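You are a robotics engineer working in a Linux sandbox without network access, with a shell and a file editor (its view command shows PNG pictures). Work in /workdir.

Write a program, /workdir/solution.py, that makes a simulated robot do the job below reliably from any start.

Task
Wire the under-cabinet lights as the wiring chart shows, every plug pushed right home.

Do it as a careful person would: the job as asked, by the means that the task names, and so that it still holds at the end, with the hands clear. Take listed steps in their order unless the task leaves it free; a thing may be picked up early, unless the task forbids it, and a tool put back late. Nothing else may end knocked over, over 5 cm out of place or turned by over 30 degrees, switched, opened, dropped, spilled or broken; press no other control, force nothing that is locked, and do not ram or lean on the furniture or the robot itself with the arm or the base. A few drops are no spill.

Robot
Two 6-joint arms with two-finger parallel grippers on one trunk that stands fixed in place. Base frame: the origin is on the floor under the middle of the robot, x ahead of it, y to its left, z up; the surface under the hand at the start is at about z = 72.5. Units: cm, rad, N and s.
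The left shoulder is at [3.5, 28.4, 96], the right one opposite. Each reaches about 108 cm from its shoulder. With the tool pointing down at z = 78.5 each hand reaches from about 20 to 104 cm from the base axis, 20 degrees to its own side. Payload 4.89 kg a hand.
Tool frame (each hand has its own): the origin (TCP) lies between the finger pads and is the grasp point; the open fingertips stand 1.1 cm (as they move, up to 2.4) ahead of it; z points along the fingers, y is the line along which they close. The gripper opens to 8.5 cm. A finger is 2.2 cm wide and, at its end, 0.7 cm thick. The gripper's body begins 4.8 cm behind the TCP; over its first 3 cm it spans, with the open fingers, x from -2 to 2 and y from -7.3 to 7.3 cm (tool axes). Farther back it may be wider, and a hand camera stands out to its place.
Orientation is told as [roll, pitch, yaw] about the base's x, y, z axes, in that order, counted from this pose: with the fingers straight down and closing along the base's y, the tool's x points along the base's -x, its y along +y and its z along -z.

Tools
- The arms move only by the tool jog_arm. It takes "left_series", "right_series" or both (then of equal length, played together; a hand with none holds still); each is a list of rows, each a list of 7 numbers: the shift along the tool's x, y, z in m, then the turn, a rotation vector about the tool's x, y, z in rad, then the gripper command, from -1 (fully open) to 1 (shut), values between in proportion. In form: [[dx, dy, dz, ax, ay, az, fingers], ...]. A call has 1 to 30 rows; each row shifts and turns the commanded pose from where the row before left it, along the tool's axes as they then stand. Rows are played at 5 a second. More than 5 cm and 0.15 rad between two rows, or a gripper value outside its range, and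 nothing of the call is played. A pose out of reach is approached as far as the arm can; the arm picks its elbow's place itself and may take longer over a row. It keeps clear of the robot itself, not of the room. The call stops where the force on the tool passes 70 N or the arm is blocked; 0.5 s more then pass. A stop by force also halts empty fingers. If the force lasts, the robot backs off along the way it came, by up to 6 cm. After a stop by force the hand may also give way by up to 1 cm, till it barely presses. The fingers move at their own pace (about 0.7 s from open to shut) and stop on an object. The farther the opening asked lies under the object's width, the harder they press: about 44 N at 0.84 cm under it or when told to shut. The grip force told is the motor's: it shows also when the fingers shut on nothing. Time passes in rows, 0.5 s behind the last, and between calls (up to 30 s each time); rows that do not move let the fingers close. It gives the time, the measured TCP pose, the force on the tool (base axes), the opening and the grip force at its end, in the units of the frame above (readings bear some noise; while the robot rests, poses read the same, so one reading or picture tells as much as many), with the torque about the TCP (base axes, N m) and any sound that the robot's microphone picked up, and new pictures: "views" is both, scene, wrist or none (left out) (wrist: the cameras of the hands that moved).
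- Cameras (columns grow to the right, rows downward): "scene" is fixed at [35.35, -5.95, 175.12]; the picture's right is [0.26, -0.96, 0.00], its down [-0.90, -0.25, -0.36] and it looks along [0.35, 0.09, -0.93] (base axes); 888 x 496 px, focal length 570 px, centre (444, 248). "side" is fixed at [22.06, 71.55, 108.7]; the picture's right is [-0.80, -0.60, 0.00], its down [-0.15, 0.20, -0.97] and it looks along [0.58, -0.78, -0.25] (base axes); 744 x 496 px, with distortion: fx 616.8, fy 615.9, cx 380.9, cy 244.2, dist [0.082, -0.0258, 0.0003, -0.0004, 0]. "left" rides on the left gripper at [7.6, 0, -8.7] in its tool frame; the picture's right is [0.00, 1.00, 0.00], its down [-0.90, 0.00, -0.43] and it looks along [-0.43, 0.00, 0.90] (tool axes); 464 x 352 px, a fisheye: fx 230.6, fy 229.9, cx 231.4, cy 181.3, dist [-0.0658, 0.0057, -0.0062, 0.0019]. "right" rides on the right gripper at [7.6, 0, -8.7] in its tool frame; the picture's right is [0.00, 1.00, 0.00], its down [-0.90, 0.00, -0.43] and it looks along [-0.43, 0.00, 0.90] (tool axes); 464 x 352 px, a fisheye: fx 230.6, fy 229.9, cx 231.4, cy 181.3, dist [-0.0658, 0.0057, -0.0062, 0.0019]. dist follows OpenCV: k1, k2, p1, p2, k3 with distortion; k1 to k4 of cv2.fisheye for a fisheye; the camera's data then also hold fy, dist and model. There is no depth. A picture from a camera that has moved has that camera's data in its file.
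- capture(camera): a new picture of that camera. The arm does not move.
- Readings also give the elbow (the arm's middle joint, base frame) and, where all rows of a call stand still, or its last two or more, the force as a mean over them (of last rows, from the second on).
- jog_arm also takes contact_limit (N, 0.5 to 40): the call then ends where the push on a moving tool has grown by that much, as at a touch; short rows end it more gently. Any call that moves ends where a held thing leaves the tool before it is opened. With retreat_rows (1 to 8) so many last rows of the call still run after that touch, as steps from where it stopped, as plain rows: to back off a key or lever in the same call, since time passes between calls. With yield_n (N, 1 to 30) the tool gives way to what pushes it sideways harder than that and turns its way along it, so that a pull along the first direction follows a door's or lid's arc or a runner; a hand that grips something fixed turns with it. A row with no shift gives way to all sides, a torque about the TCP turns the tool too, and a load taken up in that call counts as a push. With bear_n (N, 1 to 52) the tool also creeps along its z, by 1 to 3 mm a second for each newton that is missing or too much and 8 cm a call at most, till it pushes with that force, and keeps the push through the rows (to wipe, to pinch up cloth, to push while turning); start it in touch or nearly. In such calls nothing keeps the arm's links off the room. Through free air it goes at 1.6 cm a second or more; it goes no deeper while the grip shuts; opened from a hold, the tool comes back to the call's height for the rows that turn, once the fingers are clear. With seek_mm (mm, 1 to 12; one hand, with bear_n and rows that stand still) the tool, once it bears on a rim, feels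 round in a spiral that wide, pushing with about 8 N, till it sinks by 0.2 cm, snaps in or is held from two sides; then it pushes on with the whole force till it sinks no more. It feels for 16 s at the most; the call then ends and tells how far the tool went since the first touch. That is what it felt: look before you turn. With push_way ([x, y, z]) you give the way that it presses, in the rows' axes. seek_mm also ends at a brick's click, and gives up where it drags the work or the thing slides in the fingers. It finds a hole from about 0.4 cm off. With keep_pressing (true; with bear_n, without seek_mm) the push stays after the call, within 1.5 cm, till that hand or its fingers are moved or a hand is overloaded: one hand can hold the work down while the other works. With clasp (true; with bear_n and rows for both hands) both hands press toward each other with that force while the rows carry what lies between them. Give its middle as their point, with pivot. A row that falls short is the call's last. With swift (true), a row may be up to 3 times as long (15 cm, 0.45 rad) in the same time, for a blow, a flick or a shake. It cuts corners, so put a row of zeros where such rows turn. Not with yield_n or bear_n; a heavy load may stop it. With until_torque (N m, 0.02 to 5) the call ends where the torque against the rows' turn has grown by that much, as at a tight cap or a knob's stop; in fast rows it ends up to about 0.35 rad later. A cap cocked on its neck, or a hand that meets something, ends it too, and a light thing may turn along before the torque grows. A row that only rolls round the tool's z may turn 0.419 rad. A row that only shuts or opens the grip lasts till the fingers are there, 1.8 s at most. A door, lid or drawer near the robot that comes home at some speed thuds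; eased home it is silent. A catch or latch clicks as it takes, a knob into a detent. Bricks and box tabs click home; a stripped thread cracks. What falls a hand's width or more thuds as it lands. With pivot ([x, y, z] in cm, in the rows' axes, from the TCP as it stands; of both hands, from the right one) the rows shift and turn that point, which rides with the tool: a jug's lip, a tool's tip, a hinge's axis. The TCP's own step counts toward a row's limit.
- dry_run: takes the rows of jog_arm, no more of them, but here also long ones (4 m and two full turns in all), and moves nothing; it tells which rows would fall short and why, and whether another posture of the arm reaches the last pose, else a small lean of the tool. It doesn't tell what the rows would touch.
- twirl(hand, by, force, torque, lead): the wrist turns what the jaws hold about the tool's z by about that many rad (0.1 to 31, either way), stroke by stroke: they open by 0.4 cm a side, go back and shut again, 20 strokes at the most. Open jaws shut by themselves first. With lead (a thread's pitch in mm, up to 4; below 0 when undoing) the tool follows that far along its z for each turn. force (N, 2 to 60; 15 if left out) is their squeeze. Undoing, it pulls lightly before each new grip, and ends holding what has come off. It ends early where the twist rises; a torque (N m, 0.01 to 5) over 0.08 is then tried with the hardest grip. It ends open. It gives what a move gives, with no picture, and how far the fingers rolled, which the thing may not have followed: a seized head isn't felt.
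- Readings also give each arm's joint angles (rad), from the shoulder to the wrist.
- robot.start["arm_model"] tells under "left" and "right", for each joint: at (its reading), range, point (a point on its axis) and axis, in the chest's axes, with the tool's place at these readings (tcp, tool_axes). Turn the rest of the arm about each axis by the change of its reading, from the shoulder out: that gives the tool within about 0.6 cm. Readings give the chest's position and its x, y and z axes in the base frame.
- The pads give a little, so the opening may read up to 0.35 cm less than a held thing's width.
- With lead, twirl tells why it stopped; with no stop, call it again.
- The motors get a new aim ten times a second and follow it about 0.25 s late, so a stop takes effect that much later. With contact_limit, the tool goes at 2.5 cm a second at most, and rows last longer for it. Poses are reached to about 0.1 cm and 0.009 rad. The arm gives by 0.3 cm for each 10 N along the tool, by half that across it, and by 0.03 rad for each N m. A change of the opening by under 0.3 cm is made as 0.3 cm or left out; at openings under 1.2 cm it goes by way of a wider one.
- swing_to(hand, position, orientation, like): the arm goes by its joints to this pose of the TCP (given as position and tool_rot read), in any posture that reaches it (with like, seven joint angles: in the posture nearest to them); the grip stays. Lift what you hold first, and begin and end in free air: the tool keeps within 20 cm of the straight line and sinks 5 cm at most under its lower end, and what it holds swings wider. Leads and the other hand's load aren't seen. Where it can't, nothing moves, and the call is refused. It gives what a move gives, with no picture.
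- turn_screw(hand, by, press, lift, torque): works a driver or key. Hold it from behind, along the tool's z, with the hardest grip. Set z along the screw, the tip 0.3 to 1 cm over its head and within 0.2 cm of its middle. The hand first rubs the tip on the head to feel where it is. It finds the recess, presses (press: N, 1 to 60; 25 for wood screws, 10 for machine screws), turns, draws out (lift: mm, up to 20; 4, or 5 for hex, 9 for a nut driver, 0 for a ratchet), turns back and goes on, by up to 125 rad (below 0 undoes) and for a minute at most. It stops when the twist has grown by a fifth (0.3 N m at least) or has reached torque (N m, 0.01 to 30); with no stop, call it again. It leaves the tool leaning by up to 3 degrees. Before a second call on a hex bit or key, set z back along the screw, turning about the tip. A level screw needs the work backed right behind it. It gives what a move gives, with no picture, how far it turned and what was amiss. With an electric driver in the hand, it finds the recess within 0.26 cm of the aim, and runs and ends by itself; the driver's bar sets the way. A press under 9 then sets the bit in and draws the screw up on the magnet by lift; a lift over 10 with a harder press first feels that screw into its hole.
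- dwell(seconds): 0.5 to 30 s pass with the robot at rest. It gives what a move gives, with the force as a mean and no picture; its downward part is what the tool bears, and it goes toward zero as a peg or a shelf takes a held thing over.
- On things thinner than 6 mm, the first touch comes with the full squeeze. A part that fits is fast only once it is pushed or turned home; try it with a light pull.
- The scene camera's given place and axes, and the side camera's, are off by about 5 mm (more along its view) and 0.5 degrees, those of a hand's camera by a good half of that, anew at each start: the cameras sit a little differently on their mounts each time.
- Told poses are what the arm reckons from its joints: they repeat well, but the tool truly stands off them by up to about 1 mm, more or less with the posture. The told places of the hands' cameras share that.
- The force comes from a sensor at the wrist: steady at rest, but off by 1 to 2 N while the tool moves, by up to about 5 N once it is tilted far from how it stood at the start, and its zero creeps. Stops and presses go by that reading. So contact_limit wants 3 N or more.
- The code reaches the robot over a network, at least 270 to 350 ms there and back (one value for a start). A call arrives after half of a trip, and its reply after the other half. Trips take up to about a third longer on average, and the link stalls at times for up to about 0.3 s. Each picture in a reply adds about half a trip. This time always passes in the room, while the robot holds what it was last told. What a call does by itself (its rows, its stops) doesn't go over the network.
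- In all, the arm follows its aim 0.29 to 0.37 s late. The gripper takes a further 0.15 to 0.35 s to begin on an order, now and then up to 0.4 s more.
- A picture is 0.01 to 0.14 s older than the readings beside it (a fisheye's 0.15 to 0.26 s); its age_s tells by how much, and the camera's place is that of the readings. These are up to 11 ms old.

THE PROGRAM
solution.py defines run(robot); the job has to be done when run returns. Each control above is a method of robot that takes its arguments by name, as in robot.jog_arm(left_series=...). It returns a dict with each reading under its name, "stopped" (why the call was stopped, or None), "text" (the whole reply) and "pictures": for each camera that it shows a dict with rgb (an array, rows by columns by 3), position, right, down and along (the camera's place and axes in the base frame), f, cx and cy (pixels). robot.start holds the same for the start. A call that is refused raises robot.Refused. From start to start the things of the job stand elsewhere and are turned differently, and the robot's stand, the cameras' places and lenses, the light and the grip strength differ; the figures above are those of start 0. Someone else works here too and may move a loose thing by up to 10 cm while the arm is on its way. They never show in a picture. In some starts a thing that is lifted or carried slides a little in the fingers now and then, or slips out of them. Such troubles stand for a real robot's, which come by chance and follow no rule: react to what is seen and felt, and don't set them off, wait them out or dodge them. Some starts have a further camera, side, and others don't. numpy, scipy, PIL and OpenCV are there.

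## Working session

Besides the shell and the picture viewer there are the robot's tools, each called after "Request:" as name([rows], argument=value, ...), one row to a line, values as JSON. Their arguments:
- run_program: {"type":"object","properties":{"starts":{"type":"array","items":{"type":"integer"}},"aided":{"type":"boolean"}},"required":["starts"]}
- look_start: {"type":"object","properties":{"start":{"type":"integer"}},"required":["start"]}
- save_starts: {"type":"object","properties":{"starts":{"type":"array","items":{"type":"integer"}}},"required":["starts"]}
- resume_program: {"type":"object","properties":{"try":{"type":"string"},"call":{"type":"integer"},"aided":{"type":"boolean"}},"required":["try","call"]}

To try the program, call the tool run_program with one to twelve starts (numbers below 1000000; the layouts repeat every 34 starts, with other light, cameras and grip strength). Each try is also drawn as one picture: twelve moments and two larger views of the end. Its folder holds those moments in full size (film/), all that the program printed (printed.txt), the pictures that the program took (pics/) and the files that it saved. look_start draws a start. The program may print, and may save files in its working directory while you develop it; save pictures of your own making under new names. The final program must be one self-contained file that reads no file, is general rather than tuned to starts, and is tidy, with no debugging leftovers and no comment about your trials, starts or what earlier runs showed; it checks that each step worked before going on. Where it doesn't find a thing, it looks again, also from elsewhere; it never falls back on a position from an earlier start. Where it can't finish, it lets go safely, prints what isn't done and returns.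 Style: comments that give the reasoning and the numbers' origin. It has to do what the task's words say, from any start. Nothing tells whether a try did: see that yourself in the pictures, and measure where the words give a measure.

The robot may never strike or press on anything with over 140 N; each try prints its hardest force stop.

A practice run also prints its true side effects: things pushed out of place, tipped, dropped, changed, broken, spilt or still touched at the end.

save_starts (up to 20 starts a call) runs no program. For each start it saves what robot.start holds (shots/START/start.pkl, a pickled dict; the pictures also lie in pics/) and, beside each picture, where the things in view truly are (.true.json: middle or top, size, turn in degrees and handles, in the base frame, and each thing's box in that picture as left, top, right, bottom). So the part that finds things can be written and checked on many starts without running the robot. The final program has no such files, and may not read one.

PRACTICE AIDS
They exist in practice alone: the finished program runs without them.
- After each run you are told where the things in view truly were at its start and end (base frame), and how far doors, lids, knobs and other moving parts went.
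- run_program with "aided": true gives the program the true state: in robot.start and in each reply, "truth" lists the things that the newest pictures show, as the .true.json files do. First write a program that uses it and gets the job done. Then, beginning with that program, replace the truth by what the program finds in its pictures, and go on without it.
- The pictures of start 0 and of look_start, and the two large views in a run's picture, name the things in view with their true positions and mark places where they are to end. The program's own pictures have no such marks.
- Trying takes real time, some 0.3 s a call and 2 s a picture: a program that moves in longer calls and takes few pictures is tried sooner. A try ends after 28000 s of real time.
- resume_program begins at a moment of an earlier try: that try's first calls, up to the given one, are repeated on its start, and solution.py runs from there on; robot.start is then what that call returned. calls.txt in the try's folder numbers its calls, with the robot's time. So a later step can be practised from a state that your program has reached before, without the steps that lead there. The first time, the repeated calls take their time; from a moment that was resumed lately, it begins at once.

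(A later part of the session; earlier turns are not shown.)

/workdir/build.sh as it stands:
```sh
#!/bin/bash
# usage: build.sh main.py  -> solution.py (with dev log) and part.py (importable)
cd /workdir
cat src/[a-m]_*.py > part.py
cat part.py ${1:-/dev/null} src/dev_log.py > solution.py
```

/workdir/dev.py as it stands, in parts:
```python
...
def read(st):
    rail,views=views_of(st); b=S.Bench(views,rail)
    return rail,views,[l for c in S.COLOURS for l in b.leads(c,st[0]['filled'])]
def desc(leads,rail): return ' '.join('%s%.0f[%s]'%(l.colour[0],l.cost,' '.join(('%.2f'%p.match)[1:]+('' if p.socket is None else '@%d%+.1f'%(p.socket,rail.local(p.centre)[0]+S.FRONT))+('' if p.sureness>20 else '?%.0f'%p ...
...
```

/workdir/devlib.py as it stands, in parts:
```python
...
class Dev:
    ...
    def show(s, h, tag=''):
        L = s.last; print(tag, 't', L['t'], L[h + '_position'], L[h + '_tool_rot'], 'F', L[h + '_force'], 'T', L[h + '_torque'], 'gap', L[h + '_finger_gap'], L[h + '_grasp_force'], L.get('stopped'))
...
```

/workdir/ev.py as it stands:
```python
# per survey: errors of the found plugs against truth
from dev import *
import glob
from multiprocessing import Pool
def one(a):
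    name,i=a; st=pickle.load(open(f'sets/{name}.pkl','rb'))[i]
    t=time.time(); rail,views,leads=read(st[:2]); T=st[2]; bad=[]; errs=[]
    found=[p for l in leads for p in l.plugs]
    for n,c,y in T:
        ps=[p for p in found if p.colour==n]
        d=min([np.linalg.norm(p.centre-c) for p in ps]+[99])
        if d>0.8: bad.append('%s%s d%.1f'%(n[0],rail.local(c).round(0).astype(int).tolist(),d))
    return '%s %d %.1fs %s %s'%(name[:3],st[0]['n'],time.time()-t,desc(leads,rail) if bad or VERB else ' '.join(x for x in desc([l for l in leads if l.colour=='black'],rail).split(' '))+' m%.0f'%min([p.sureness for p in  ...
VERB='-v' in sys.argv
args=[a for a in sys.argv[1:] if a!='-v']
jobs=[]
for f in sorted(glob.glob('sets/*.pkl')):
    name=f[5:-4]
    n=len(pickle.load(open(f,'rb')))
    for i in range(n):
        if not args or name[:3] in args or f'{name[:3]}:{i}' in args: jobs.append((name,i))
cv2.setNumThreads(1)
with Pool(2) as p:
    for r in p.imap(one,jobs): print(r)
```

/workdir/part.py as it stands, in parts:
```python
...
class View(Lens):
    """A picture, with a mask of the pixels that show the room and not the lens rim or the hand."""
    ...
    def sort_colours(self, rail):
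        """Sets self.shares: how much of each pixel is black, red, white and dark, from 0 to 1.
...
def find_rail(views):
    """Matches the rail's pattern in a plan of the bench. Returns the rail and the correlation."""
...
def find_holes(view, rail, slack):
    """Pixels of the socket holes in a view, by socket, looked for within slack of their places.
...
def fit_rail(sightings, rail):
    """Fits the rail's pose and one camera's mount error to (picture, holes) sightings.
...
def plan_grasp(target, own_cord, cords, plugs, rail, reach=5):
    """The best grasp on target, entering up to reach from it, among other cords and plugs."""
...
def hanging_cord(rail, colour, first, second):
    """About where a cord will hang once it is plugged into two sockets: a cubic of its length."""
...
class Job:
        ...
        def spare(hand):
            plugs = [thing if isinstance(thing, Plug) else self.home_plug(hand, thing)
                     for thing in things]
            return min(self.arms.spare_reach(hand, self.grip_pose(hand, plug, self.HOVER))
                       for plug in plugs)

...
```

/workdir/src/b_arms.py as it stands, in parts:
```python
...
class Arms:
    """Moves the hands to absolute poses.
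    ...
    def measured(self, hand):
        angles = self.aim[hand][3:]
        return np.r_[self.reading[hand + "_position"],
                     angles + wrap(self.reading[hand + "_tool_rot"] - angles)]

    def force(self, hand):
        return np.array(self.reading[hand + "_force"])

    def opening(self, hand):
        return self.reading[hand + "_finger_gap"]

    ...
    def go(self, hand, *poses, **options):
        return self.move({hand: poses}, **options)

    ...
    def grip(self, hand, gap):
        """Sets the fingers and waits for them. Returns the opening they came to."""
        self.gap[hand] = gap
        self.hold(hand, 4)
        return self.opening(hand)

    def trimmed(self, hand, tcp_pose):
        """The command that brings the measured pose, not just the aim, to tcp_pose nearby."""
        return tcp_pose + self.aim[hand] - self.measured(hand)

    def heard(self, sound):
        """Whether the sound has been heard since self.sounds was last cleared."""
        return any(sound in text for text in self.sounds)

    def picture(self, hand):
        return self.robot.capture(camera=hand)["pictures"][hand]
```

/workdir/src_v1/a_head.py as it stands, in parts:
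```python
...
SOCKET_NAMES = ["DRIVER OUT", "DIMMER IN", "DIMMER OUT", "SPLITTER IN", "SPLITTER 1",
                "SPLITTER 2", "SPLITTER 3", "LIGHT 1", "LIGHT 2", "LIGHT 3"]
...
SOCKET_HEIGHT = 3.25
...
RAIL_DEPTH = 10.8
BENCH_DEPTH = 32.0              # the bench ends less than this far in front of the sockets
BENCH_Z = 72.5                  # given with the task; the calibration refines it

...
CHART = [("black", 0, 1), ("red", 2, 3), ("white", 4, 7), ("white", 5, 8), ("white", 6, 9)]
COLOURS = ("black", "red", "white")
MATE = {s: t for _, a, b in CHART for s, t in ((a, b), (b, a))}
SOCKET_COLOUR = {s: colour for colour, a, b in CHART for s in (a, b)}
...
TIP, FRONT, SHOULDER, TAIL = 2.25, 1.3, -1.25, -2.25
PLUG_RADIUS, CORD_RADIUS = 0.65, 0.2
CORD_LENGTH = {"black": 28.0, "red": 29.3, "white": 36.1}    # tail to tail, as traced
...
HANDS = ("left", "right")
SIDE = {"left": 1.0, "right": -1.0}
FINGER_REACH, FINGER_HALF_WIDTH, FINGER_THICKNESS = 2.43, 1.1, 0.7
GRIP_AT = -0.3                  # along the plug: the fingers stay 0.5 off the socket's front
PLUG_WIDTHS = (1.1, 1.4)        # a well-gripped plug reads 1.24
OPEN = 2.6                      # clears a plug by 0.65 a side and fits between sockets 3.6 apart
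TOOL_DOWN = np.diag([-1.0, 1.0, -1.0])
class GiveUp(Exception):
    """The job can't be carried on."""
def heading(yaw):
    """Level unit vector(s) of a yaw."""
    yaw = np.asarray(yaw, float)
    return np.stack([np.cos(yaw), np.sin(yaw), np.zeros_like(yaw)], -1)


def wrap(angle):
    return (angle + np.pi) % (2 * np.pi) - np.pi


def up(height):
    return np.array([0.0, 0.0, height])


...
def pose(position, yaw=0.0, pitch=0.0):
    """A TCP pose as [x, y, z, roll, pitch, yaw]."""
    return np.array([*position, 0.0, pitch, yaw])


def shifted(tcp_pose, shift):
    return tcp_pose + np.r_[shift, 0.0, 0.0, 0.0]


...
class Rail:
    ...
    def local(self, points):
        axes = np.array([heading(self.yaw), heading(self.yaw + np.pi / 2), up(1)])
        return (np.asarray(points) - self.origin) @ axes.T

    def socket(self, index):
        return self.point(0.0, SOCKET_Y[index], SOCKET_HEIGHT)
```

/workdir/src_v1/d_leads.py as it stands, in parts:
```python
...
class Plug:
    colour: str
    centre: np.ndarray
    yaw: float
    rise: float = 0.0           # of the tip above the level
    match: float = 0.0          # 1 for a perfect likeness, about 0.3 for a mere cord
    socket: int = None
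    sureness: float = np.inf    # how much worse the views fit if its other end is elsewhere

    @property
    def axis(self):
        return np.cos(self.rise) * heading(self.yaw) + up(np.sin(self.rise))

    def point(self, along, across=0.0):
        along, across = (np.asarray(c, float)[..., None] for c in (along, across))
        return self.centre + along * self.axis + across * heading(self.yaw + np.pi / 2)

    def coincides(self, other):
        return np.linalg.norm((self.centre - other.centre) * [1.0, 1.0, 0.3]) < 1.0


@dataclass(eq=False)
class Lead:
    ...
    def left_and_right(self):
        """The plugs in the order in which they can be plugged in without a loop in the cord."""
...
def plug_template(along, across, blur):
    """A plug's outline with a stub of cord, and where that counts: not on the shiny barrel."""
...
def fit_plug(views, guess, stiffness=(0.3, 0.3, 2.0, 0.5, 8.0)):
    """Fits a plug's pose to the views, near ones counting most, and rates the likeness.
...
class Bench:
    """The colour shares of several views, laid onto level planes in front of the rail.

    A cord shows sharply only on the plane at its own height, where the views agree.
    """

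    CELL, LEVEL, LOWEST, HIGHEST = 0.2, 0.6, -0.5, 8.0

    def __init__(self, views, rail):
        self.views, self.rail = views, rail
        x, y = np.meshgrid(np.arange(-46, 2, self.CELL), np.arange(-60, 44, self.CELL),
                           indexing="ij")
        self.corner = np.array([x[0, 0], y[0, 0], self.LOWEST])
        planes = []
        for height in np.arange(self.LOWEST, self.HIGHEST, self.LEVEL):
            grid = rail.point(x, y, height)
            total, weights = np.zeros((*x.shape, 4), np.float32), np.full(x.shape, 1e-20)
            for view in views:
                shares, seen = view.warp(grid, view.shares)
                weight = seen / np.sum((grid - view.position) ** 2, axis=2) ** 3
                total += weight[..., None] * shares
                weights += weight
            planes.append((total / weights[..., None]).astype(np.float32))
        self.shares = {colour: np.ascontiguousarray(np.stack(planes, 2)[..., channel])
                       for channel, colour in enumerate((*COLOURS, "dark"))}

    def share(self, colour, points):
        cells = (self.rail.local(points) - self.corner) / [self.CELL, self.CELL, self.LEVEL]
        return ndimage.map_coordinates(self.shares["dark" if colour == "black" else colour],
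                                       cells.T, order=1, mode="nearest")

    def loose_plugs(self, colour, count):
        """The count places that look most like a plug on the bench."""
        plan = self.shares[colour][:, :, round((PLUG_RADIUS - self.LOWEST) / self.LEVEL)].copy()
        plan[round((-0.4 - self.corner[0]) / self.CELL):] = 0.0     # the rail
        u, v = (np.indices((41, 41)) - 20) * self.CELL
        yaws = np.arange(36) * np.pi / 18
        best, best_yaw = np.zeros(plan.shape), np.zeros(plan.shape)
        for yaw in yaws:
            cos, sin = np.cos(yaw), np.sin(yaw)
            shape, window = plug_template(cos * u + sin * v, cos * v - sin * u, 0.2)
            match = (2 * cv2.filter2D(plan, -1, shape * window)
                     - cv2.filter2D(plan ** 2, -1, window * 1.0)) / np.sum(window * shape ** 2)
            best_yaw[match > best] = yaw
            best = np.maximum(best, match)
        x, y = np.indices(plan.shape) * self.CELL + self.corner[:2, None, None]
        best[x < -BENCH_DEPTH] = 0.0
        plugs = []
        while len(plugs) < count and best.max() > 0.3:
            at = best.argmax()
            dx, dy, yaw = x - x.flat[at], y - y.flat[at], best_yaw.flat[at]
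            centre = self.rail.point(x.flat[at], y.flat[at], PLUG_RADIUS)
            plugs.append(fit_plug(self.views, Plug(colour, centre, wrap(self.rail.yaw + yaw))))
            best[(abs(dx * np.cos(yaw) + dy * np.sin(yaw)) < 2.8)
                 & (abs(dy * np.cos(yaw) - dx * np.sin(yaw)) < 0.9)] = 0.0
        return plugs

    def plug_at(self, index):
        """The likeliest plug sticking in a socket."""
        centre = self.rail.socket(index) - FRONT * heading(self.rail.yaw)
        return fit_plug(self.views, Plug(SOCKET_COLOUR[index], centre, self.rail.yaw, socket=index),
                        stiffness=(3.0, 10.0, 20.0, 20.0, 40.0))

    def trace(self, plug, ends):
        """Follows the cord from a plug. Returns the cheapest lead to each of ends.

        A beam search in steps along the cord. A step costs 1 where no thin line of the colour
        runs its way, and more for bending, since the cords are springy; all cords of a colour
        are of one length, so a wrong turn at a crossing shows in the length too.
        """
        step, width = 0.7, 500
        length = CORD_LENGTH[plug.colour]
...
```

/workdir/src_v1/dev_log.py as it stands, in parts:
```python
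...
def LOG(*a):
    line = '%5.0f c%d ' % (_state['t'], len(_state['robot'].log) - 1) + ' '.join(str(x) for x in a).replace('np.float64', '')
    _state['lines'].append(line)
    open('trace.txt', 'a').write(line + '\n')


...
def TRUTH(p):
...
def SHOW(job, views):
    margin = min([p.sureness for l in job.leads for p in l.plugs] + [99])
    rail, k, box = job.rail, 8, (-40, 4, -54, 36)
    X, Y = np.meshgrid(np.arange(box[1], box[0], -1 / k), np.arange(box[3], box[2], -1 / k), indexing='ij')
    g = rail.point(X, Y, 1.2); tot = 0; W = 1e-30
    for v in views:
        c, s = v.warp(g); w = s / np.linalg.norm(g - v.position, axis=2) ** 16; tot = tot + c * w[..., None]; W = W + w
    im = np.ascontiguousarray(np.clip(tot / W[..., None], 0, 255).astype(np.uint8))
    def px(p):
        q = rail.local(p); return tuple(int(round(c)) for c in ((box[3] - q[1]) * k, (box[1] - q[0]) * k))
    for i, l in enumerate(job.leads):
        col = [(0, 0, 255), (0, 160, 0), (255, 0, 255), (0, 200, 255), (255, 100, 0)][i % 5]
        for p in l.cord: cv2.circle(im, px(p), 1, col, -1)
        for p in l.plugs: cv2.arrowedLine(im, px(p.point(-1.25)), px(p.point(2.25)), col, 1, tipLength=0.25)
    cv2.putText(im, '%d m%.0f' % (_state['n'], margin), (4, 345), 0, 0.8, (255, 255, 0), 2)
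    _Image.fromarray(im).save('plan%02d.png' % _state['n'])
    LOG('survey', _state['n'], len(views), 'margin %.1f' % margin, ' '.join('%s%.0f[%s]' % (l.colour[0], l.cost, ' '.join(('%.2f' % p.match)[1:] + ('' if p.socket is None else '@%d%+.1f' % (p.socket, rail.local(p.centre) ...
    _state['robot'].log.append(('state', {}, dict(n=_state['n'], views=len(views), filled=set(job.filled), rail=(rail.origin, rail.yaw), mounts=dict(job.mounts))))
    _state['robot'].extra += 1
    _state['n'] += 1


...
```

```bash
cd /workdir; python - <<'E'
p='src/d_leads.py'; s=open(p).read()

s=s.replace('''    match: float = 0.0          # 1 for a perfect likeness, about 0.3 for a mere cord
    socket: int = None
    sureness: float = np.inf    # how much worse the views fit if its other end is elsewhere
''','''    match: float = 0.0          # 1 for a perfect likeness, about 0.3 for a mere cord, 0 if unseen
    socket: int = None
    sureness: float = 0.0       # how much worse the views fit if its other end is elsewhere
''')
s=s.replace('''    def point(self, along, across=0.0):
        along, across = (np.asarray(c, float)[..., None] for c in (along, across))
''','''    @property
    def flaw(self):
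        """How far its match falls short of a plug's in full view.

        A plugged-in black one hardly shows against the dark rail.
        """
        usual = 0.65 if self.colour == "black" and self.socket is not None else 0.85
        return max(usual - self.match, 0.0)

    def point(self, along, across=0.0):
        along, across = (np.asarray(c, float)[..., None] for c in (along, across))
''')

old=s[s.index("    def loose_plugs"):]
new='''    def loose_plugs(self, colour, count):
        """Plugs fitted to the count places on the bench that look most like one, best first."""
        plan = self.shares[colour][:, :, round((PLUG_RADIUS - self.LOWEST) / self.LEVEL)].copy()
        x, y = np.indices(plan.shape) * self.CELL + self.corner[:2, None, None]
        plan[x > -0.5] = 0.0                                # the rail
        u, v = (np.indices((41, 41)) - 20) * self.CELL
        best, best_yaw = np.zeros(plan.shape), np.zeros(plan.shape)
        for yaw in np.arange(36) * np.pi / 18:
            cos, sin = np.cos(yaw), np.sin(yaw)
            shape, window = plug_template(cos * u + sin * v, cos * v - sin * u, 0.2)
            match = (2 * cv2.filter2D(plan, -1, shape * window)
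                     - cv2.filter2D(plan ** 2, -1, window * 1.0)) / np.sum(window * shape ** 2)
            best_yaw[match > best] = yaw
            best = np.maximum(best, match)
        best[x < -BENCH_DEPTH] = 0.0
        plugs = []
        for _ in range(count):
            at = best.argmax()
            if best.flat[at] < 0.3:
                break
            dx, dy, yaw = x - x.flat[at], y - y.flat[at], best_yaw.flat[at]
            best[(abs(dx * np.cos(yaw) + dy * np.sin(yaw)) < 2.8)
                 & (abs(dy * np.cos(yaw) - dx * np.sin(yaw)) < 0.9)] = 0.0
            centre = self.rail.point(x.flat[at], y.flat[at], PLUG_RADIUS)
            # A cord that passes its tip can make a plug look the other way round.
            for turn in (0.0, np.pi):
                guess = Plug(colour, centre, wrap(self.rail.yaw + yaw + turn))
                plugs.append(fit_plug(self.views, guess))
                if not 0.5 < plugs[-1].match < 0.9:
                    break
        return sorted(plugs, key=lambda plug: -plug.match)

    def plug_at(self, index):
        """The likeliest plug sticking in a socket."""
        centre = self.rail.socket(index) - FRONT * heading(self.rail.yaw)
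        guess = Plug(SOCKET_COLOUR[index], centre, self.rail.yaw, socket=index)
        return fit_plug(self.views, guess, stiffness=(3.0, 10.0, 20.0, 20.0, 40.0))

    def candidates(self, colour, count, sockets):
        """What may be the count plugs of a colour, with a few to spare."""
        plugs = [self.plug_at(index) for index in sockets if SOCKET_COLOUR[index] == colour]
        seated = [plug for plug in plugs if plug.flaw < 0.15]
        # What reaches into the rail is a plugged-in one, seen against the bench.
        loose = [plug for plug in self.loose_plugs(colour, count + 4 - len(seated))
                 if plug.match > 0.5 and self.rail.local(plug.point(TIP))[0] < 0.6
                 and not any(plug.coincides(other) for other in seated)]
        return (seated + loose)[:count + 3]

    def trace(self, plug):
        """The likeliest paths of a plug's cord: for each step points, yaws, costs and parents.

        A beam search. A step costs 1 where no thin line of the colour runs its way, and more
        for bending, since the cords are springy.
        """
        width = 500
        turns, climbs = (m.ravel() for m in np.meshgrid(np.arange(-5, 6) * 0.1, [-0.25, 0, 0.25]))
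        bend_cost = (turns / 0.45) ** 2 + 0.06 * (climbs != 0)
        points, yaws, costs = plug.point(TAIL)[None], np.array([plug.yaw + np.pi]), np.zeros(1)
        beams = [(points, yaws, costs, [0])]
        while len(beams) * self.STEP < CORD_LENGTH[plug.colour] + 5.0:
            parents = np.repeat(np.arange(len(points)), len(turns))
            yaws = (yaws[:, None] + turns).ravel()
            climb = np.tile(climbs, len(points))
            points = points[parents] + heading(yaws) * np.sqrt(self.STEP ** 2 - climb ** 2)[:, None]
            points[:, 2] = BENCH_Z + np.clip(points[:, 2] + climb - BENCH_Z, *self.HEIGHTS)
            side = 0.55 * heading(yaws + np.pi / 2)
            line = self.share(plug.colour, points) - 0.5 * (
                self.share(plug.colour, points + side) + self.share(plug.colour, points - side))
            costs = (costs[:, None] + bend_cost).ravel() + 1.0 - np.tanh(line / 0.3)
            # Of paths that have come to the same place and heading only the best goes on.
            order = np.argsort(costs)[:8 * width]
            keys = np.c_[points[order] / [0.25, 0.25, 0.5], yaws[order] / 0.15].round()
            firsts = np.unique(keys @ [1, 1e3, 1e6, 1e9], return_index=True)[1]
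            keep = order[np.sort(firsts)[:width]]
            points, yaws, costs = points[keep], yaws[keep], costs[keep]
            beams.append((points, yaws, costs, parents[keep]))
        return beams

    @staticmethod
    def path(beams, step, at):
        cord = []
        for points, _, _, parents in beams[step::-1]:
            cord.append(points[at])
            at = parents[at]
        return np.array(cord[::-1])

    def join(self, plug, beams, end):
        """The cheapest lead from a traced plug to another.

        All cords of a colour are of one length, so a wrong turn at a crossing shows in that too.
        """
        length, options = CORD_LENGTH[plug.colour], []
        for step in range(round((length - 5.0) / self.STEP), len(beams)):
            points, yaws, costs, _ = beams[step]
            miss = (end.point(TAIL) - points) * [1.0, 1.0, 0.4]
            ahead = miss @ end.axis
            totals = (costs + (np.sum(miss ** 2, axis=1) - 0.8 * ahead ** 2) / 0.4 ** 2
                      + (wrap(yaws - end.yaw) / 0.3) ** 2
                      + ((step * self.STEP + ahead - length) / 0.9) ** 2)
            options.append((totals.min(), step, totals.argmin()))
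        cost, step, at = min(options)
        # Two clear plugs make a lead even where their cord can't be followed.
        cost = min(cost, 30.0 + 15.0 * cost / (cost + 100.0)) + 40.0 * (plug.flaw + end.flaw)
        return Lead((plug, end), self.path(beams, step, at), cost)

    def stray(self, plug, beams):
        """The lead of a plug whose twin isn't seen: that must lie where the cord's length ends."""
        step = round(CORD_LENGTH[plug.colour] / self.STEP)
        points, yaws, _, _ = beams[step]
        end = Plug(plug.colour, points[0] - TAIL * heading(yaws[0]), wrap(yaws[0]))
        return Lead((plug, end), self.path(beams, step, 0), self.MISSING)

    def leads(self, colour, sockets):
        """The leads of a colour that explain the views best.

        sockets holds those that may have a plug in them, each with how far that plug is trusted
        to be on one cord with the plug in its mate.
        """
        count = sum(name == colour for name, _, _ in CHART)
        plugs = self.candidates(colour, 2 * count, sockets)
        beams = {plug: self.trace(plug) for plug in plugs}
        twins = list(itertools.combinations(plugs, 2))
        clashes = [{a, b} for a, b in twins if a.coincides(b)]
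        options = [min(self.join(a, beams[a], b), self.join(b, beams[b], a),
                       key=lambda lead: lead.cost) for a, b in twins]
        readings = []
        for size in range(count + 1):
            for leads in itertools.combinations(options, size):
                ends = {plug: lead.other(plug).socket for lead in leads for plug in lead.plugs}
                if len(ends) == 2 * size and not any(clash <= ends.keys() for clash in clashes):
                    trust = sum(sockets[plug.socket] for plug, end in ends.items()
                                if MATE.get(plug.socket, -1) == end)
                    cost = sum(lead.cost for lead in leads) + self.MISSING * (count - size) - trust
                    readings.append((cost, list(leads), ends))
        least, leads, ends = min(readings, key=lambda reading: reading[0])
        for plug in ends:
            plug.sureness = min(cost for cost, _, other in readings
                                if other.get(plug, -1) != ends[plug]) - least
        for plug in plugs:
            if len(leads) < count and plug.flaw < 0.15 and not any(
                    plug.coincides(end) for lead in leads for end in lead.plugs):
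                leads.append(self.stray(plug, beams[plug]))
        return leads
'''
s=s.replace(old,new)
s=s.replace('''    CELL, LEVEL, LOWEST, HIGHEST = 0.2, 0.6, -0.5, 8.0
''','''    CELL, LEVEL = 0.2, 0.6      # spacing within a plane (half a cord's width) and between planes
    HEIGHTS = (-0.5, 8.0)       # from a cord that sags over the edge to a loop that stands up
    STEP = 0.7                  # along a cord
    MISSING = 55.0              # the cost of a lead that isn't found: as if no step of it showed
''')
s=s.replace("y[0, 0], self.LOWEST])","y[0, 0], self.HEIGHTS[0]])").replace("np.arange(self.LOWEST, self.HIGHEST, self.LEVEL)","np.arange(*self.HEIGHTS, self.LEVEL)")
s=s.replace("""        plan = self.shares[colour][:, :, round((PLUG_RADIUS - self.LOWEST) / self.LEVEL)].copy()
""","""        level = round((PLUG_RADIUS - self.HEIGHTS[0]) / self.LEVEL)
        plan = self.shares[colour][:, :, level].copy()
""")
open(p,'w').write(s)

p='dev.py'; s=open(p).read()
s=s.replace("b.leads(c,st[0]['filled'])","b.leads(c,st[0]['filled'] if isinstance(st[0]['filled'],dict) else {i:2.0 for i in st[0]['filled']})")
open(p,'w').write(s)
p='src/dev_log.py'; s=open(p).read()
s=s.replace("filled=set(job.filled)","filled=dict(job.filled)")
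open(p,'w').write(s)
E
cat > src/f_job.py <<'E'


# ------------------------------------------------------------------------------------------------
# The job
# ------------------------------------------------------------------------------------------------

class Setback(Exception):
    """A step has failed; a new look at the bench will show how to go on."""


class Snag(Setback):
    """A plug is still held, but its way is blocked or its cord is caught."""


@dataclass
class Move:
    lead: Lead
    plug: Plug
    socket: int
    grasp: Grasp
    cost: float


class Job:
    # TCP heights over the bench. At HOVER the fingertips clear the housings (5.3 high) and the
    # plugged-in cords; from TRAVEL up the whole hand clears the dimmer's knob.
    HOVER, TRAVEL = 8.6, 13.0

    # Calibration stations: left hand's y, right hand's y, x, yaw, pitch, by the rail. Leaning
    # and turned, so that the holes show above the fingers and the mount's errors come apart.
    STATIONS = [(5, -34, 0.0, 0.0, -0.3), (9, -28, -1.5, 0.5, -0.6), (4, -34, -1.5, -0.5, -0.6),
                (22, -12, -1.5, 0.0, -0.6)]

    # Lookouts: left hand's x, y and right hand's x, y. They zigzag, so that the height of a
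    # cord shows whichever way it runs. The last two are for when something is in doubt.
    LOOKOUTS = [(-18, 18, -18, -24), (-8, 2, -8, -36), (-17, -4, -15, -42), (-7, 24, -7, -16)]

    # Where to try a plug, sideways and upward of the aim. A hole's mouth takes one about 0.2 off.
    # The fingers fix a plug's place sideways, so its height is the less certain.
    SEARCH = [(0.0, 0.0), (0.0, 0.3), (0.0, -0.3), (0.22, 0.0), (-0.22, 0.0), (0.0, -0.55)]

    SURE = 5.0                  # a pairing is trusted if any other has 5 more steps of unseen cord
    ROUNDS = 40                 # four for each plug

    def __init__(self, robot):
        self.arms = Arms(robot)
        self.rail, self.rails, self.mounts = None, {}, {}
        self.leads = []
        self.filled = {}        # sockets left with a plug in, and how sure its pairing was
        self.home = set()       # those whose plug is known to be right home
        self.presses = {}       # how often the others have been pressed on
        self.trouble = []       # places where a grasp has failed
        self.snags = self.doubts = 0

    # ---- looking ----

    def travel(self, goals, **options):
        stopped = self.arms.move(goals, **options)
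        if stopped:
            raise Setback(f"a move through free air was stopped: {stopped}")
        for hand in goals:      # unloaded, a hand stands where it is told to: no error builds up
            self.arms.aim[hand] = self.arms.measured(hand)

    def view(self, hand):
        return View(self.arms.picture(hand), self.mounts[hand]).sort_colours(self.rail)

    def locate_rail(self):
        """Looks ahead over the bench, from further places if the rail doesn't show."""
        views = []
        for x, y in ((78, 22), (72, 34), (80, 16)):
            self.travel({hand: [pose([x, y * SIDE[hand], BENCH_Z + 25.5], 0.0, -0.3)]
                         for hand in HANDS}, settle=1)
            views += [View(self.arms.picture(hand), np.zeros(6)) for hand in HANDS]
            self.rail, likeness = find_rail(views)
            if likeness > 0.55:
                return
        raise GiveUp("the rail was not found")

    def calibrate(self):
        """Fits the rail for each hand by itself, which takes in that arm's own small errors."""
        sightings = {hand: [] for hand in HANDS}
        for back in (0.0, 1.5, -1.0):
            for *ys, x, yaw, pitch in self.STATIONS:
                self.travel({hand: [pose(self.rail.point(x - back, y + back, 10.0),
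                                         self.rail.yaw + yaw, pitch)]
                             for hand, y in zip(HANDS, ys)}, settle=2)
                for hand in HANDS:
                    view = View(self.arms.picture(hand), np.zeros(6))
                    sightings[hand].append((view.picture, find_holes(view, self.rail, 1.5)))
            if min(sum(len(holes) for _, holes in seen) for seen in sightings.values()) < 8:
                continue
            fits = {hand: fit_rail(sightings[hand], self.rail) for hand in HANDS}
            left, right = (fits[hand][0] for hand in HANDS)
            LOG('calib', [(f[0].origin.round(2), round(f[0].yaw, 4), len(f[2]), f[2].max().round(2)) for f in fits.values()])
            if (np.linalg.norm(left.origin - right.origin) < 0.6
                    and all(np.median(misses) < 0.5 for _, _, misses in fits.values())):
                self.rail = Rail((left.origin + right.origin) / 2, (left.yaw + right.yaw) / 2)
                for hand in HANDS:
                    self.rails[hand], self.mounts[hand], _ = fits[hand]
                return
        raise GiveUp("the sockets could not be measured")

    def survey(self, shift=0.0):
        """Finds the leads, from more places if any is missing or in doubt."""
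        views = []
        for taken, lookout in enumerate(self.LOOKOUTS, 1):
            places = self.rail.point(np.add(lookout[::2], -shift), np.add(lookout[1::2], shift), 23.0)
            self.travel({hand: [pose(place, self.rail.yaw, 0.1)]
                         for hand, place in zip(HANDS, places)}, settle=1)
            views += [self.view(hand) for hand in HANDS]
            if taken % 2:
                continue
            bench = Bench(views, self.rail)
            self.leads = [lead for colour in COLOURS for lead in bench.leads(colour, self.filled)]
            SHOW(self, views)
            if len(self.leads) == len(CHART) and all(
                    plug.sureness > self.SURE and (lead.cost < 25.0 or plug.socket is not None)
                    for lead in self.leads for plug in lead.plugs):
                return

    # ---- planning ----

    def seated(self):
        return {plug.socket: (lead, plug) for lead in self.leads for plug in lead.plugs
                if plug.socket is not None}

    def grasp_on(self, target, lead, moved=None, **options):
        """Plans a grasp on a lead's plug or cord, or on the place that its plug is moved to."""
        plugs = [plug for other in self.leads for plug in other.plugs
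                 if plug is not target and plug is not moved]
        cords = [other.cord for other in self.leads if other is not lead]
        return plan_grasp(target, [] if moved else [lead.cord], cords, plugs, self.rail, **options)

    def grip_pose(self, hand, plug, height=FINGER_REACH):
        """The upright hand at a plug.

        The last joint turns 3.05 either way. Where that falls short, the fingers turn the plug
        the rest of the way as they close.
        """
        place = np.r_[plug.point(GRIP_AT)[:2], BENCH_Z + height]
        bearing = self.arms.bearing(hand, place)
        return pose(place, bearing + np.clip(wrap(plug.yaw - bearing), -2.9, 2.9))

    def home_plug(self, hand, index):
        rail = self.rails[hand]
        centre = rail.socket(index) - FRONT * heading(rail.yaw)
        return Plug(SOCKET_COLOUR[index], centre, rail.yaw, socket=index)

    def spare_reach(self, hand, *things):
        """The least reach that a hand has to spare over these plugs and sockets."""
        plugs = [thing if isinstance(thing, Plug) else self.home_plug(hand, thing)
                 for thing in things]
        return min(self.arms.spare_reach(hand, self.grip_pose(hand, plug, self.TRAVEL)[:3])
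                   for plug in plugs) - 0.5

    def hand_for(self, *things):
        """The hand that best reaches all these plugs and sockets, or None."""
        hand = max(HANDS, key=lambda hand: self.spare_reach(hand, *things))
        return hand if self.spare_reach(hand, *things) > 0.0 else None

    def troubles_at(self, plug):
        return sum(np.linalg.norm((place - plug.centre)[:2]) < 1.5 for place in self.trouble)

    def options(self):
        """Yields the plugs that can go in now: lead, plug, socket and a cost."""
        taken = self.seated()
        for index, (lead, plug) in taken.items():
            if lead.other(plug).socket is None and MATE[index] not in taken:
                yield lead, lead.other(plug), MATE[index], 0.0
        for colour in COLOURS:
            # The leftmost lead goes to the leftmost pair of sockets: the least dragging.
            fresh = sorted((lead for lead in self.leads if lead.colour == colour
                            and all(plug.socket is None for plug in lead.plugs)),
                           key=lambda lead: -sum(plug.centre[1] for plug in lead.plugs))
            free = [(a, b) for name, a, b in CHART if name == colour and not {a, b} & set(taken)]
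            for lead, sockets in zip(fresh, free):
                for plug, index, side in zip(lead.left_and_right(), sockets, (1.0, -1.0)):
                    # Carried past its twin, a plug would lay the cord over it.
                    passes = side * (lead.other(plug).centre - self.rail.socket(index))[1] > -2.0
                    yield lead, plug, index, 2.0 + 3.0 * passes

    def next_move(self):
        """The easiest plug to put in next, or None. Costs are on the scale of a grasp's."""
        moves = []
        for lead, plug, index, cost in self.options():
            grasp = self.grasp_on(plug, lead)
            cost += grasp.cost + 5.0 * self.troubles_at(plug) + 0.1 * lead.cost + 10.0 * plug.flaw
            cost += 0.05 * np.linalg.norm(plug.centre - self.rail.socket(index))
            cost += 0.0 if self.hand_for(plug, index) else 3.0 if self.hand_for(plug) else 12.0
            cost += 3.0 * max(self.SURE - plug.sureness, 0.0)
            # Plugs that this cord is going to hang over had better be put in first.
            arc = hanging_cord(self.rail, plug.colour, index, MATE[index])
            cost += sum(3.0 * (np.linalg.norm((arc - end.centre)[:, :2], axis=1).min() < 3.0)
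                        for other in self.leads if other is not lead
                        for end in other.plugs if end.socket is None)
            moves.append(Move(lead, plug, index, grasp, cost))
        return min(moves, key=lambda move: move.cost, default=None)

    def miswired(self):
        """A lead and its plug that has to come out again, or None."""
        taken = self.seated()
        for index, (lead, plug) in sorted(taken.items(), reverse=True):
            mate = lead.other(plug).socket
            if mate not in (None, MATE[index]) or taken.get(MATE[index], (lead,))[0] is not lead:
                return lead, plug
        return None

    def free_spot(self, hand, lead, plug, index, near):
        """A clear place to lay a plug down, from where it can go to its socket with one hand."""
        twin = lead.other(plug)
        spots = []
        for x, y in itertools.product(np.arange(-19.0, -6.0, 2.0), np.arange(-46.0, 30.0, 2.0)):
            spot = Plug(plug.colour, self.rail.point(x, y, PLUG_RADIUS), self.rail.yaw)
            span = np.linalg.norm(spot.point(TAIL) - twin.point(TAIL))
            slack = twin.socket is None or span < 0.8 * CORD_LENGTH[plug.colour]
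            if slack and self.spare_reach(hand, spot) > 0.0:
                cost = 0.15 * np.linalg.norm(spot.centre - near) + 5.0 * self.troubles_at(spot)
                spots.append((cost + (0.0 if self.hand_for(spot, index) else 20.0), spot))
        if not spots:
            raise Setback("there is no place to lay the plug down")
        nearest = sorted(spots, key=lambda entry: entry[0])[:40]
        return min(nearest, key=lambda entry: entry[0]
                   + self.grasp_on(entry[1], lead, moved=plug, reach=0).cost)[1]

    # ---- handling ----

    def at_height(self, hand, height):
        raised = self.arms.aim[hand].copy()
        raised[2] = BENCH_Z + height
        return raised

    def hover(self, hand, plug):
        """Brings a hand over a plug and the other one out of its way."""
        other = HANDS[hand == "left"]
        parked = pose([55.0, 48.0 * SIDE[other], BENCH_Z + 28.0])
        self.travel({hand: [self.grip_pose(hand, plug, self.TRAVEL)], other: [parked]})
        self.travel({hand: [self.grip_pose(hand, plug, self.HOVER)]}, settle=1)

    def look_closely(self, hand, plug):
        """The plug as seen from just above it; someone may have moved it since the survey."""
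        lying = plug.centre[2] < BENCH_Z + PLUG_RADIUS + 0.6
        centre = np.r_[plug.centre[:2], BENCH_Z + PLUG_RADIUS if lying else plug.centre[2]]
        seen = fit_plug([self.view(hand)], Plug(plug.colour, centre, plug.yaw),
                        stiffness=(0.3, 0.3, 100.0, 0.5, 100.0))     # one view tells no height
        LOG('close', seen.centre.round(2), round(seen.yaw, 2), 'moved', (seen.centre - plug.centre).round(2), 'match %.2f' % seen.match, TRUTH(seen))
        if (seen.match < min(0.65, plug.match - 0.1) or abs(wrap(seen.yaw - plug.yaw)) > 0.3
                or np.linalg.norm((seen.centre - plug.centre)[:2]) > 0.9):
            self.trouble.append(plug.centre)
            raise Setback("the plug is not where it was")
        seen.centre = seen.point(-0.1)      # seen from behind, its top edge lengthens its front
        return seen

    def lower_to_bench(self, hand, goal):
        """Comes down till the fingertips touch. Returns the TCP's height there."""
        arms = self.arms
        if not arms.go(hand, shifted(goal, up(0.45)), step=0.5, contact_limit=4):
            arms.go(hand, shifted(arms.trimmed(hand, goal), up(-0.35)), step=0.1, contact_limit=3)
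        return arms.measured(hand)[2]

    def take(self, hand, target, grasp, widths):
        """From hovering, grips a plug or cord on the bench. Returns the TCP's height."""
        arms = self.arms
        goal = self.grip_pose(hand, target)
        along = grasp.entry * heading(target.yaw)
        entry = shifted(goal, along + grasp.aside * heading(target.yaw + np.pi / 2))
        self.travel({hand: [shifted(entry, up(self.HOVER - FINGER_REACH - 0.5))]})
        height = self.lower_to_bench(hand, entry)
        LOG('touch %.2f' % height)
        self.trouble.append(target.centre)
        if height > goal[2] + 0.25:                         # less than a cord's thickness
            raise Setback("a finger came down on something")
        goal[2] = height + 0.07                             # just clear of the bench
        goal = arms.trimmed(hand, goal)
        if grasp.entry:
            arms.go(hand, shifted(goal, along), goal, step=0.4, contact_limit=8)
        else:
            arms.go(hand, goal)
        width = arms.grip(hand, 0.0)
        LOG('grip %.2f' % width, arms.measured(hand).round(2), arms.force(hand), arms.reading[hand + '_grasp_force'], TRUTH(target))
        if not widths[0] < width < widths[1]:
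            raise Setback("the fingers did not close on it alone")
        self.trouble.pop()
        return arms.measured(hand)[2]

    def check_hold(self, hand):
        if self.arms.opening(hand) < PLUG_WIDTHS[0] - 0.3:
            raise Setback("the plug slipped out")

    def carry(self, hand, *poses):
        """Moves a held plug, stopping if its cord snags. After a snag it pulls a little harder."""
        stopped = self.arms.go(hand, *poses, step=0.5, contact_limit=min(8 + 2 * self.snags, 14))
        self.check_hold(hand)
        if stopped:
            self.snags += 1
            raise Snag("the plug or its cord is caught")

    def pick_up(self, hand, plug, grasp):
        """Returns the TCP's height at which the held plug would lie on the bench."""
        self.hover(hand, plug)
        plug = self.look_closely(hand, plug)
        height = self.take(hand, plug, grasp, PLUG_WIDTHS)
        if grasp.exit:
            self.carry(hand, shifted(self.arms.aim[hand], up(0.1) + grasp.exit * heading(plug.yaw)))
        self.carry(hand, self.at_height(hand, self.HOVER))
        return height

    def lay_down(self, hand, spot):
        LOG('LAY', spot.centre.round(1))
        self.carry(hand, self.at_height(hand, self.HOVER), self.grip_pose(hand, spot, self.HOVER))
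        self.lower_to_bench(hand, self.grip_pose(hand, spot))
        self.let_go(hand)

    def let_go(self, hand):
        """Takes the load off the arm, opens and rises straight up."""
        arms = self.arms
        arms.go(hand, arms.measured(hand))
        arms.grip(hand, OPEN)
        arms.go(hand, self.at_height(hand, max(self.TRAVEL, arms.aim[hand][2] - BENCH_Z)), step=2.5)

    def in_hole(self, hand):
        """Whether the held plug's barrel is in a hole: then it resists steps to either side."""
        arms = self.arms
        here = arms.measured(hand)
        eased, left = shifted(here, -0.15 * heading(here[5])), heading(here[5] + np.pi / 2)
        forces = []
        for sideways in (0.4, -0.4, 0.0):
            arms.go(hand, shifted(eased, sideways * left), step=0.2, settle=2)
            forces.append(arms.force(hand) @ left)
        LOG('feel', np.round(forces, 1))
        return forces[1] - forces[0] > 4.0                  # twice the sensor's error

    def insert(self, hand, index, lying_height):
        """Pushes the held plug into a socket. Returns False if it found no way in."""
        arms = self.arms
        home = self.grip_pose(hand, self.home_plug(hand, index))
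        home[2] = lying_height + SOCKET_HEIGHT - PLUG_RADIUS - 0.02
        ahead, left = heading(home[5]), heading(home[5] + np.pi / 2)
        run_up = TIP - FRONT + 0.45
        clear = shifted(home, -(run_up + 0.6) * ahead)
        self.carry(hand, shifted(clear, up(BENCH_Z + self.HOVER - home[2])), clear)
        arms.sounds.clear()
        for sideways, upward in self.SEARCH:
            before = shifted(home, -run_up * ahead + sideways * left + up(upward))
            arms.go(hand, before, step=0.3, settle=2, contact_limit=8)
            arms.go(hand, arms.trimmed(hand, before), settle=1)
            self.check_hold(hand)
            start = arms.aim[hand]
            # The arm gives 0.035 for each newton, so aiming 1.0 too deep pushes with 28 N. The
            # first push stays under the 24 N at which a plug that has missed slides in the fingers.
            deep = shifted(start, (run_up + 1.0) * ahead)
            arms.go(hand, deep, step=0.15, contact_limit=16)
            short = (home - arms.measured(hand))[:3] @ ahead
            LOG('poke', (sideways, upward), 'short %.2f' % short, 'off', (arms.measured(hand) - home)[1:].round(2), arms.force(hand), arms.heard('snap'), TRUTH(self.home_plug(hand, index)))
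            if short < TIP - FRONT - 0.25 and not arms.heard("snap"):       # past the front
                arms.go(hand, deep, step=0.2, settle=1)
                LOG('push', 'short %.2f' % ((home - arms.measured(hand))[:3] @ ahead), arms.force(hand), arms.heard('snap'), TRUTH(self.home_plug(hand, index)))
                if arms.heard("snap") or self.in_hole(hand):
                    return True
                break
            if arms.heard("snap"):
                return True
            arms.go(hand, start, step=0.4)
        arms.go(hand, clear, step=0.4)
        return False

    def grip_at_socket(self, hand, index, along):
        """Grips a plugged-in plug, or farther back its cord. Returns the hand's pose."""
        home = self.home_plug(hand, index)
        target = Plug(home.colour, home.point(along), home.yaw)
        self.hover(hand, target)
        low = self.grip_pose(hand, target, SOCKET_HEIGHT + FINGER_REACH - 0.9)
        self.arms.go(hand, low, step=0.5, contact_limit=5)
        if self.arms.grip(hand, 0.0) < CORD_WIDTHS[0]:
            raise Setback(f"there is no plug in {SOCKET_NAMES[index]}")
        return low

    def press_home(self, index):
        """Pushes on a plug's shoulder from behind, which takes more force than friction does."""
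        arms, hand = self.arms, self.hand_for(index)
        self.presses[index] += 1
        low = self.grip_at_socket(hand, index, TAIL - 0.5)
        arms.sounds.clear()
        arms.go(hand, shifted(low, 2.4 * heading(low[5])), step=0.2, contact_limit=40)
        LOG('press', arms.opening(hand), (arms.measured(hand) - low).round(2), arms.force(hand), arms.heard('snap'))
        if arms.heard("snap"):
            self.home.add(index)
        self.let_go(hand)

    def unplug(self, lead, plug):
        hand = self.hand_for(plug.socket)
        LOG('UNPLUG', plug.socket)
        low = self.grip_at_socket(hand, plug.socket, 0.0)
        self.home.discard(plug.socket)
        self.presses[plug.socket] = 0
        stuck = self.arms.go(hand, shifted(low, -2.2 * heading(low[5])), step=0.15, contact_limit=40)
        self.check_hold(hand)
        if stuck:
            raise Setback("the plug won't come out")
        self.lay_down(hand, self.free_spot(hand, lead, plug, plug.socket, plug.centre))

    def draw_out(self, lead, plug):
        """Frees a plug that can't be seen or gripped where it lies, by drawing on its cord."""
        cord = lead.cord if plug is lead.plugs[0] else lead.cord[::-1]

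        def on_cord(at, turn=0.0):
            toward = cord[max(at - 2, 0)] - cord[at + 2]
            yaw = wrap(np.arctan2(toward[1], toward[0]) + turn)
            return Plug(plug.colour, cord[at] - GRIP_AT * heading(yaw), yaw)

        def on_bench(place, margin):
            return margin - BENCH_DEPTHS[0] < self.rail.local(place)[0] < -margin

        holds = []
        for at, turn in itertools.product(range(2, len(cord) * 2 // 3), (0.0, np.pi)):
            hold = on_cord(at, turn)
            if self.hand_for(hold) and on_bench(hold.centre, 1.0):
                grasp = self.grasp_on(hold, lead, reach=0)
                cost = grasp.cost + 0.2 * at + 0.3 * abs(hold.yaw) + 5.0 * self.troubles_at(hold)
                holds.append((cost, hold, grasp, -on_cord(at).axis))
        if not holds:
            raise Setback(f"a {plug.colour} plug lies out of reach")
        _, hold, grasp, away = min(holds, key=lambda entry: entry[0])
        # The plug follows the way that its cord lies; draw it as far as the first clear place.
        steps = min(range(2, 12), key=lambda at: 0.4 * at + 20.0 * (not on_bench(cord[at], 3.0))
                    + self.grasp_on(on_cord(at), lead, moved=plug, reach=0).cost)
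        length = np.linalg.norm(cord[steps] - plug.centre) + 0.5
        hand = self.hand_for(hold)
        LOG('DRAW', hold.centre.round(1), round(hold.yaw, 2), grasp, 'by %.1f' % length)
        self.hover(hand, hold)
        self.take(hand, hold, grasp, CORD_WIDTHS)
        self.arms.go(hand, shifted(self.arms.aim[hand], length * away + up(0.2)), step=0.5,
                     contact_limit=6)
        self.let_go(hand)

    def carry_out(self, move):
        lead, plug, index = move.lead, move.plug, move.socket
        hand = self.hand_for(plug, index) or self.hand_for(plug)
        LOG('MOVE', plug.colour, plug.centre.round(1), round(plug.yaw, 2), '->', index, hand, move.grasp, 'sure %.0f' % plug.sureness, 'cost %.1f' % move.cost)
        if not hand or not plug.match or move.grasp.cost + 4.0 * self.troubles_at(plug) > 7.5:
            self.draw_out(lead, plug)
            return
        height = self.pick_up(hand, plug, move.grasp)
        # Only the white leads can be mixed up. Laid elsewhere, a plug shows which cord is its own.
        doubtful = plug.colour == "white" and plug.sureness < self.SURE / 2 and self.doubts < 4
        self.doubts += doubtful
        if doubtful or not self.hand_for(plug, index):
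            near = self.rail.socket(index) - 10.0 * heading(self.rail.yaw)
            self.lay_down(hand, self.free_spot(hand, lead, plug, index, near))
            return
        try:
            entered = self.insert(hand, index, height)
        except Snag:
            entered = False
        if not entered:         # it may sit askew in the fingers: a new grip will set that right
            self.lay_down(hand, self.free_spot(hand, lead, plug, index, plug.centre))
            return
        self.filled[index] = 2.0 + (min(plug.sureness, 20.0) if MATE[index] in self.filled else 0.0)
        self.presses[index] = 0
        self.home.discard(index)
        if self.arms.heard("snap"):
            self.home.add(index)
        self.let_go(hand)

    def finish_off(self, lead, plug):
        """Deals with a plug that is in its socket but wasn't heard to snap."""
        if self.presses[plug.socket] < 2:
            self.press_home(plug.socket)
        elif self.rail.local(plug.point(FRONT))[0] > -0.25:     # as near as the views can tell
            self.home.add(plug.socket)
        else:
            self.unplug(lead, plug)

    def recover(self):
        """After a setback: sets down what a hand still holds, and gets both clear."""
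        for hand in HANDS:
            if self.arms.gap[hand] < OPEN and self.arms.opening(hand) > CORD_WIDTHS[0]:
                low = self.at_height(hand, FINGER_REACH)
                if self.arms.aim[hand][2] > low[2] + 0.5:
                    self.lower_to_bench(hand, low)
            self.let_go(hand)

    def not_done(self):
        taken = self.seated()
        return [f"{colour} lead from {SOCKET_NAMES[a]} to {SOCKET_NAMES[b]}"
                for colour, a, b in CHART
                if not ({a, b} <= self.home & taken.keys() and taken[a][0] is taken[b][0])]

    def work(self):
        self.locate_rail()
        self.calibrate()
        fruitless = 0
        for _ in range(self.ROUNDS):
            try:
                self.survey(shift=3.0 * fruitless)
                if not self.not_done():
                    return
                seated, move, wrong = self.seated(), self.next_move(), self.miswired()
                unheard = min(seated.keys() - self.home, default=None)
                if unheard is not None:
                    self.finish_off(*seated[unheard])
                elif move:
                    self.carry_out(move)
                elif wrong and fruitless:                   # only once a second look agrees
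                    self.unplug(*wrong)
                elif fruitless < 2:
                    fruitless += 1
                    continue
                else:
                    raise GiveUp("not all leads were found")
            except Setback as setback:
                print(f"Trying again: {setback}.")
                LOG("SETBACK", setback)
                self.recover()
            fruitless = 0
        raise GiveUp("too many tries")


def run(robot):
    job = Job(robot)
    try:
        job.work()
        print("All five leads are plugged in as the chart shows.")
    except (GiveUp, Setback, robot.Refused) as reason:
        job.recover()
        print(f"Stopped: {reason}. Not done: {'; '.join(job.not_done())}.")
E
python - <<'E'
p='/workdir/src/a_head.py'; s=open(p).read()
s=s.replace("""BENCH_DEPTH = 32.0              # the bench ends less than this far in front of the sockets
""","""BENCH_DEPTHS = (24.0, 32.0)     # the bench ends between these distances before the sockets
""")
s=s.replace("""PLUG_WIDTHS = (1.1, 1.4)        # a well-gripped plug reads 1.24
""","""PLUG_WIDTHS = (1.1, 1.4)        # the pads give a little: a gripped plug reads 1.24,
CORD_WIDTHS = (0.08, 0.6)       # a cord 0.2 to 0.3
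""")
open(p,'w').write(s)
p='/workdir/src/d_leads.py'; s=open(p).read()
s=s.replace("best[x < -BENCH_DEPTH]","best[x < -BENCH_DEPTHS[1]]")
open(p,'w').write(s)
E
./build.sh; time python ev.py 009 010 011:8 011:19 015 | grep -vE " m(1[0-9]|2[0-9]|3[0-9]|4[0-9]) $"
```

```text
009 0 7.9s b9[.93 .83?5] m5 
009 0 8.6s b5[.92 .91] m0 
009 0 7.3s b9[.89 .86] m0 
010 1 8.6s b6[.89?0 .89?0] m0 
010 4 7.2s b6[.65@0-0.2 .78@1-0.2] m0 
010 6 7.4s b6[.67@0-0.1 .82@1-0.2] m6 
010 8 7.0s b43[.76@1-0.1?16 .66@0-0.0?16] m0 
010 42 7.0s b42[.78@1-0.1?17 .67@0-0.1?17] m1 
010 46 7.3s b35[.68@0-0.1 .76@1-0.1] r9[.82?0 .96@3+0.1] w4[.96@6+0.0 .91@9-0.1] w6[.96 .86] w5[.84 .89] MISS r[-2, 9, 1] d0.8
010 52 7.4s b44[.67@0-0.1?12 .81@1+0.0?12] m1 
015 2 8.2s b5[.90 .88] m3 
015 3 10.5s b5[.91?0 .88] m0 
015 4 7.7s b5[.88 .90] m0 
015 6 7.2s b5[.90 .90] m0 
015 9 9.1s b5[.88 .67@0-0.2] m4 
015 0 7.0s b5[.92?9 .93?0] m0 
015 1 7.3s b5[.90?0 .78@1-0.1] m0 
015 2 6.7s b6[.81@1-0.0 .69@0-0.2] m0 
015 4 6.9s b6[.78@1-0.1 .68@0-0.1] m0 
015 6 6.5s b6[.78@1-0.0 .66@0-0.1] m0 
015 7 6.6s b6[.76@1-0.0 .68@0-0.1] m0 
015 9 7.9s b6[.83@1-0.0 .69@0-0.1] m9 
015 11 7.3s b6[.69@0-0.2 .82@1-0.1] m8 
015 0 7.3s b5[.93 .91] m0 
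015 3 6.6s b5[.93?5 .90] m5 
015 6 7.8s b5[.93?7 .92?0] m0 
015 7 7.3s b4[.92 .93?3] m3 
real	4m32.252s
user	8m22.504s
sys	0m2.099s
```

```bash
cd /workdir; python - <<'E'
p='src/d_leads.py'; s=open(p).read()
old=s[s.index("        seated = [plug for plug in plugs if plug.flaw < 0.15]"):s.index("    def trace(self")]
new='''        plugs = [plug for plug in plugs if plug.flaw < 0.15]
        for plug in self.loose_plugs(colour, count + 4 - len(plugs)):
            known = any(plug.coincides(other) and (other.socket is not None
                                                   or plug.axis @ other.axis > 0.0)
                        for other in plugs)
            # What reaches into the rail is a plugged-in one, seen against the bench.
            if plug.match > 0.5 and self.rail.local(plug.point(TIP))[0] < 0.6 and not known:
                plugs.append(plug)
        return plugs[:count + 3]

'''
s=s.replace(old,new); open(p,'w').write(s)
E
./build.sh; time python ev.py 009 010 015 -v | grep -E "MISS|\?[0-9]\b" | cut -c1-220
```

```text
010 46 6.7s b35[.68@0-0.1 .76@1-0.1] r9[.82 .96@3+0.1] w4[.96@6+0.0 .91@9-0.1] w6[.96 .86] w5[.84 .89] MISS r[-2, 9, 1] d0.8
015 2 6.8s b5[.90 .88] r11[.96 .95] w3[.90@9-0.1?12 .94?12] w4[.94@5-0.1 .95?3] w6[.95?3 .96] 
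015 3 8.2s b5[.91 .88] r12[.96 .94] w4[.91@9-0.1 .95] w4[.93@5-0.1 .94?4] w5[.95?4 .96] 
015 9 7.6s b5[.88 .67@0-0.2] r11[.94@2+0.2 .92@3-0.0] w15[.93@4-0.0?4 .67?4] w4[.96@8+0.0?11 .94@5-0.0?11] w5[.93@6-0.1?9 .92@9-0.1?9] 
015 4 6.8s b6[.78@1-0.1 .68@0-0.1] r9[.95 .95] w4[.97?8 .95@8+0.0?8] w4[.96@9+0.1 .96] w8[.96 .97] 
015 9 7.8s b6[.83@1-0.0 .69@0-0.1] r43[.95@2+0.2?9 .95@3+0.1?9] w10[.78 .93@4+0.1] w5[.97@8+0.1 .96@5+0.1] w5[.94@9+0.0?18 .96@6+0.0?18] 
015 11 7.1s b6[.69@0-0.2 .82@1-0.1] r43[.95@2+0.1?8 .93@3+0.1?8] w5[.94@4+0.1 .95@7-0.0] w5[.96@8+0.1?13 .96@5+0.2?13] w5[.96@6+0.1 .92@9+0.0] 
015 3 6.3s b5[.93?5 .90] r9[.96 .95] w5[.93@4+0.0?6 .95@7+0.1?6] w5[.96@5+0.1?6 .96?6] w4[.96 .96] 
real	4m6.046s
user	7m55.459s
sys	0m2.031s
```

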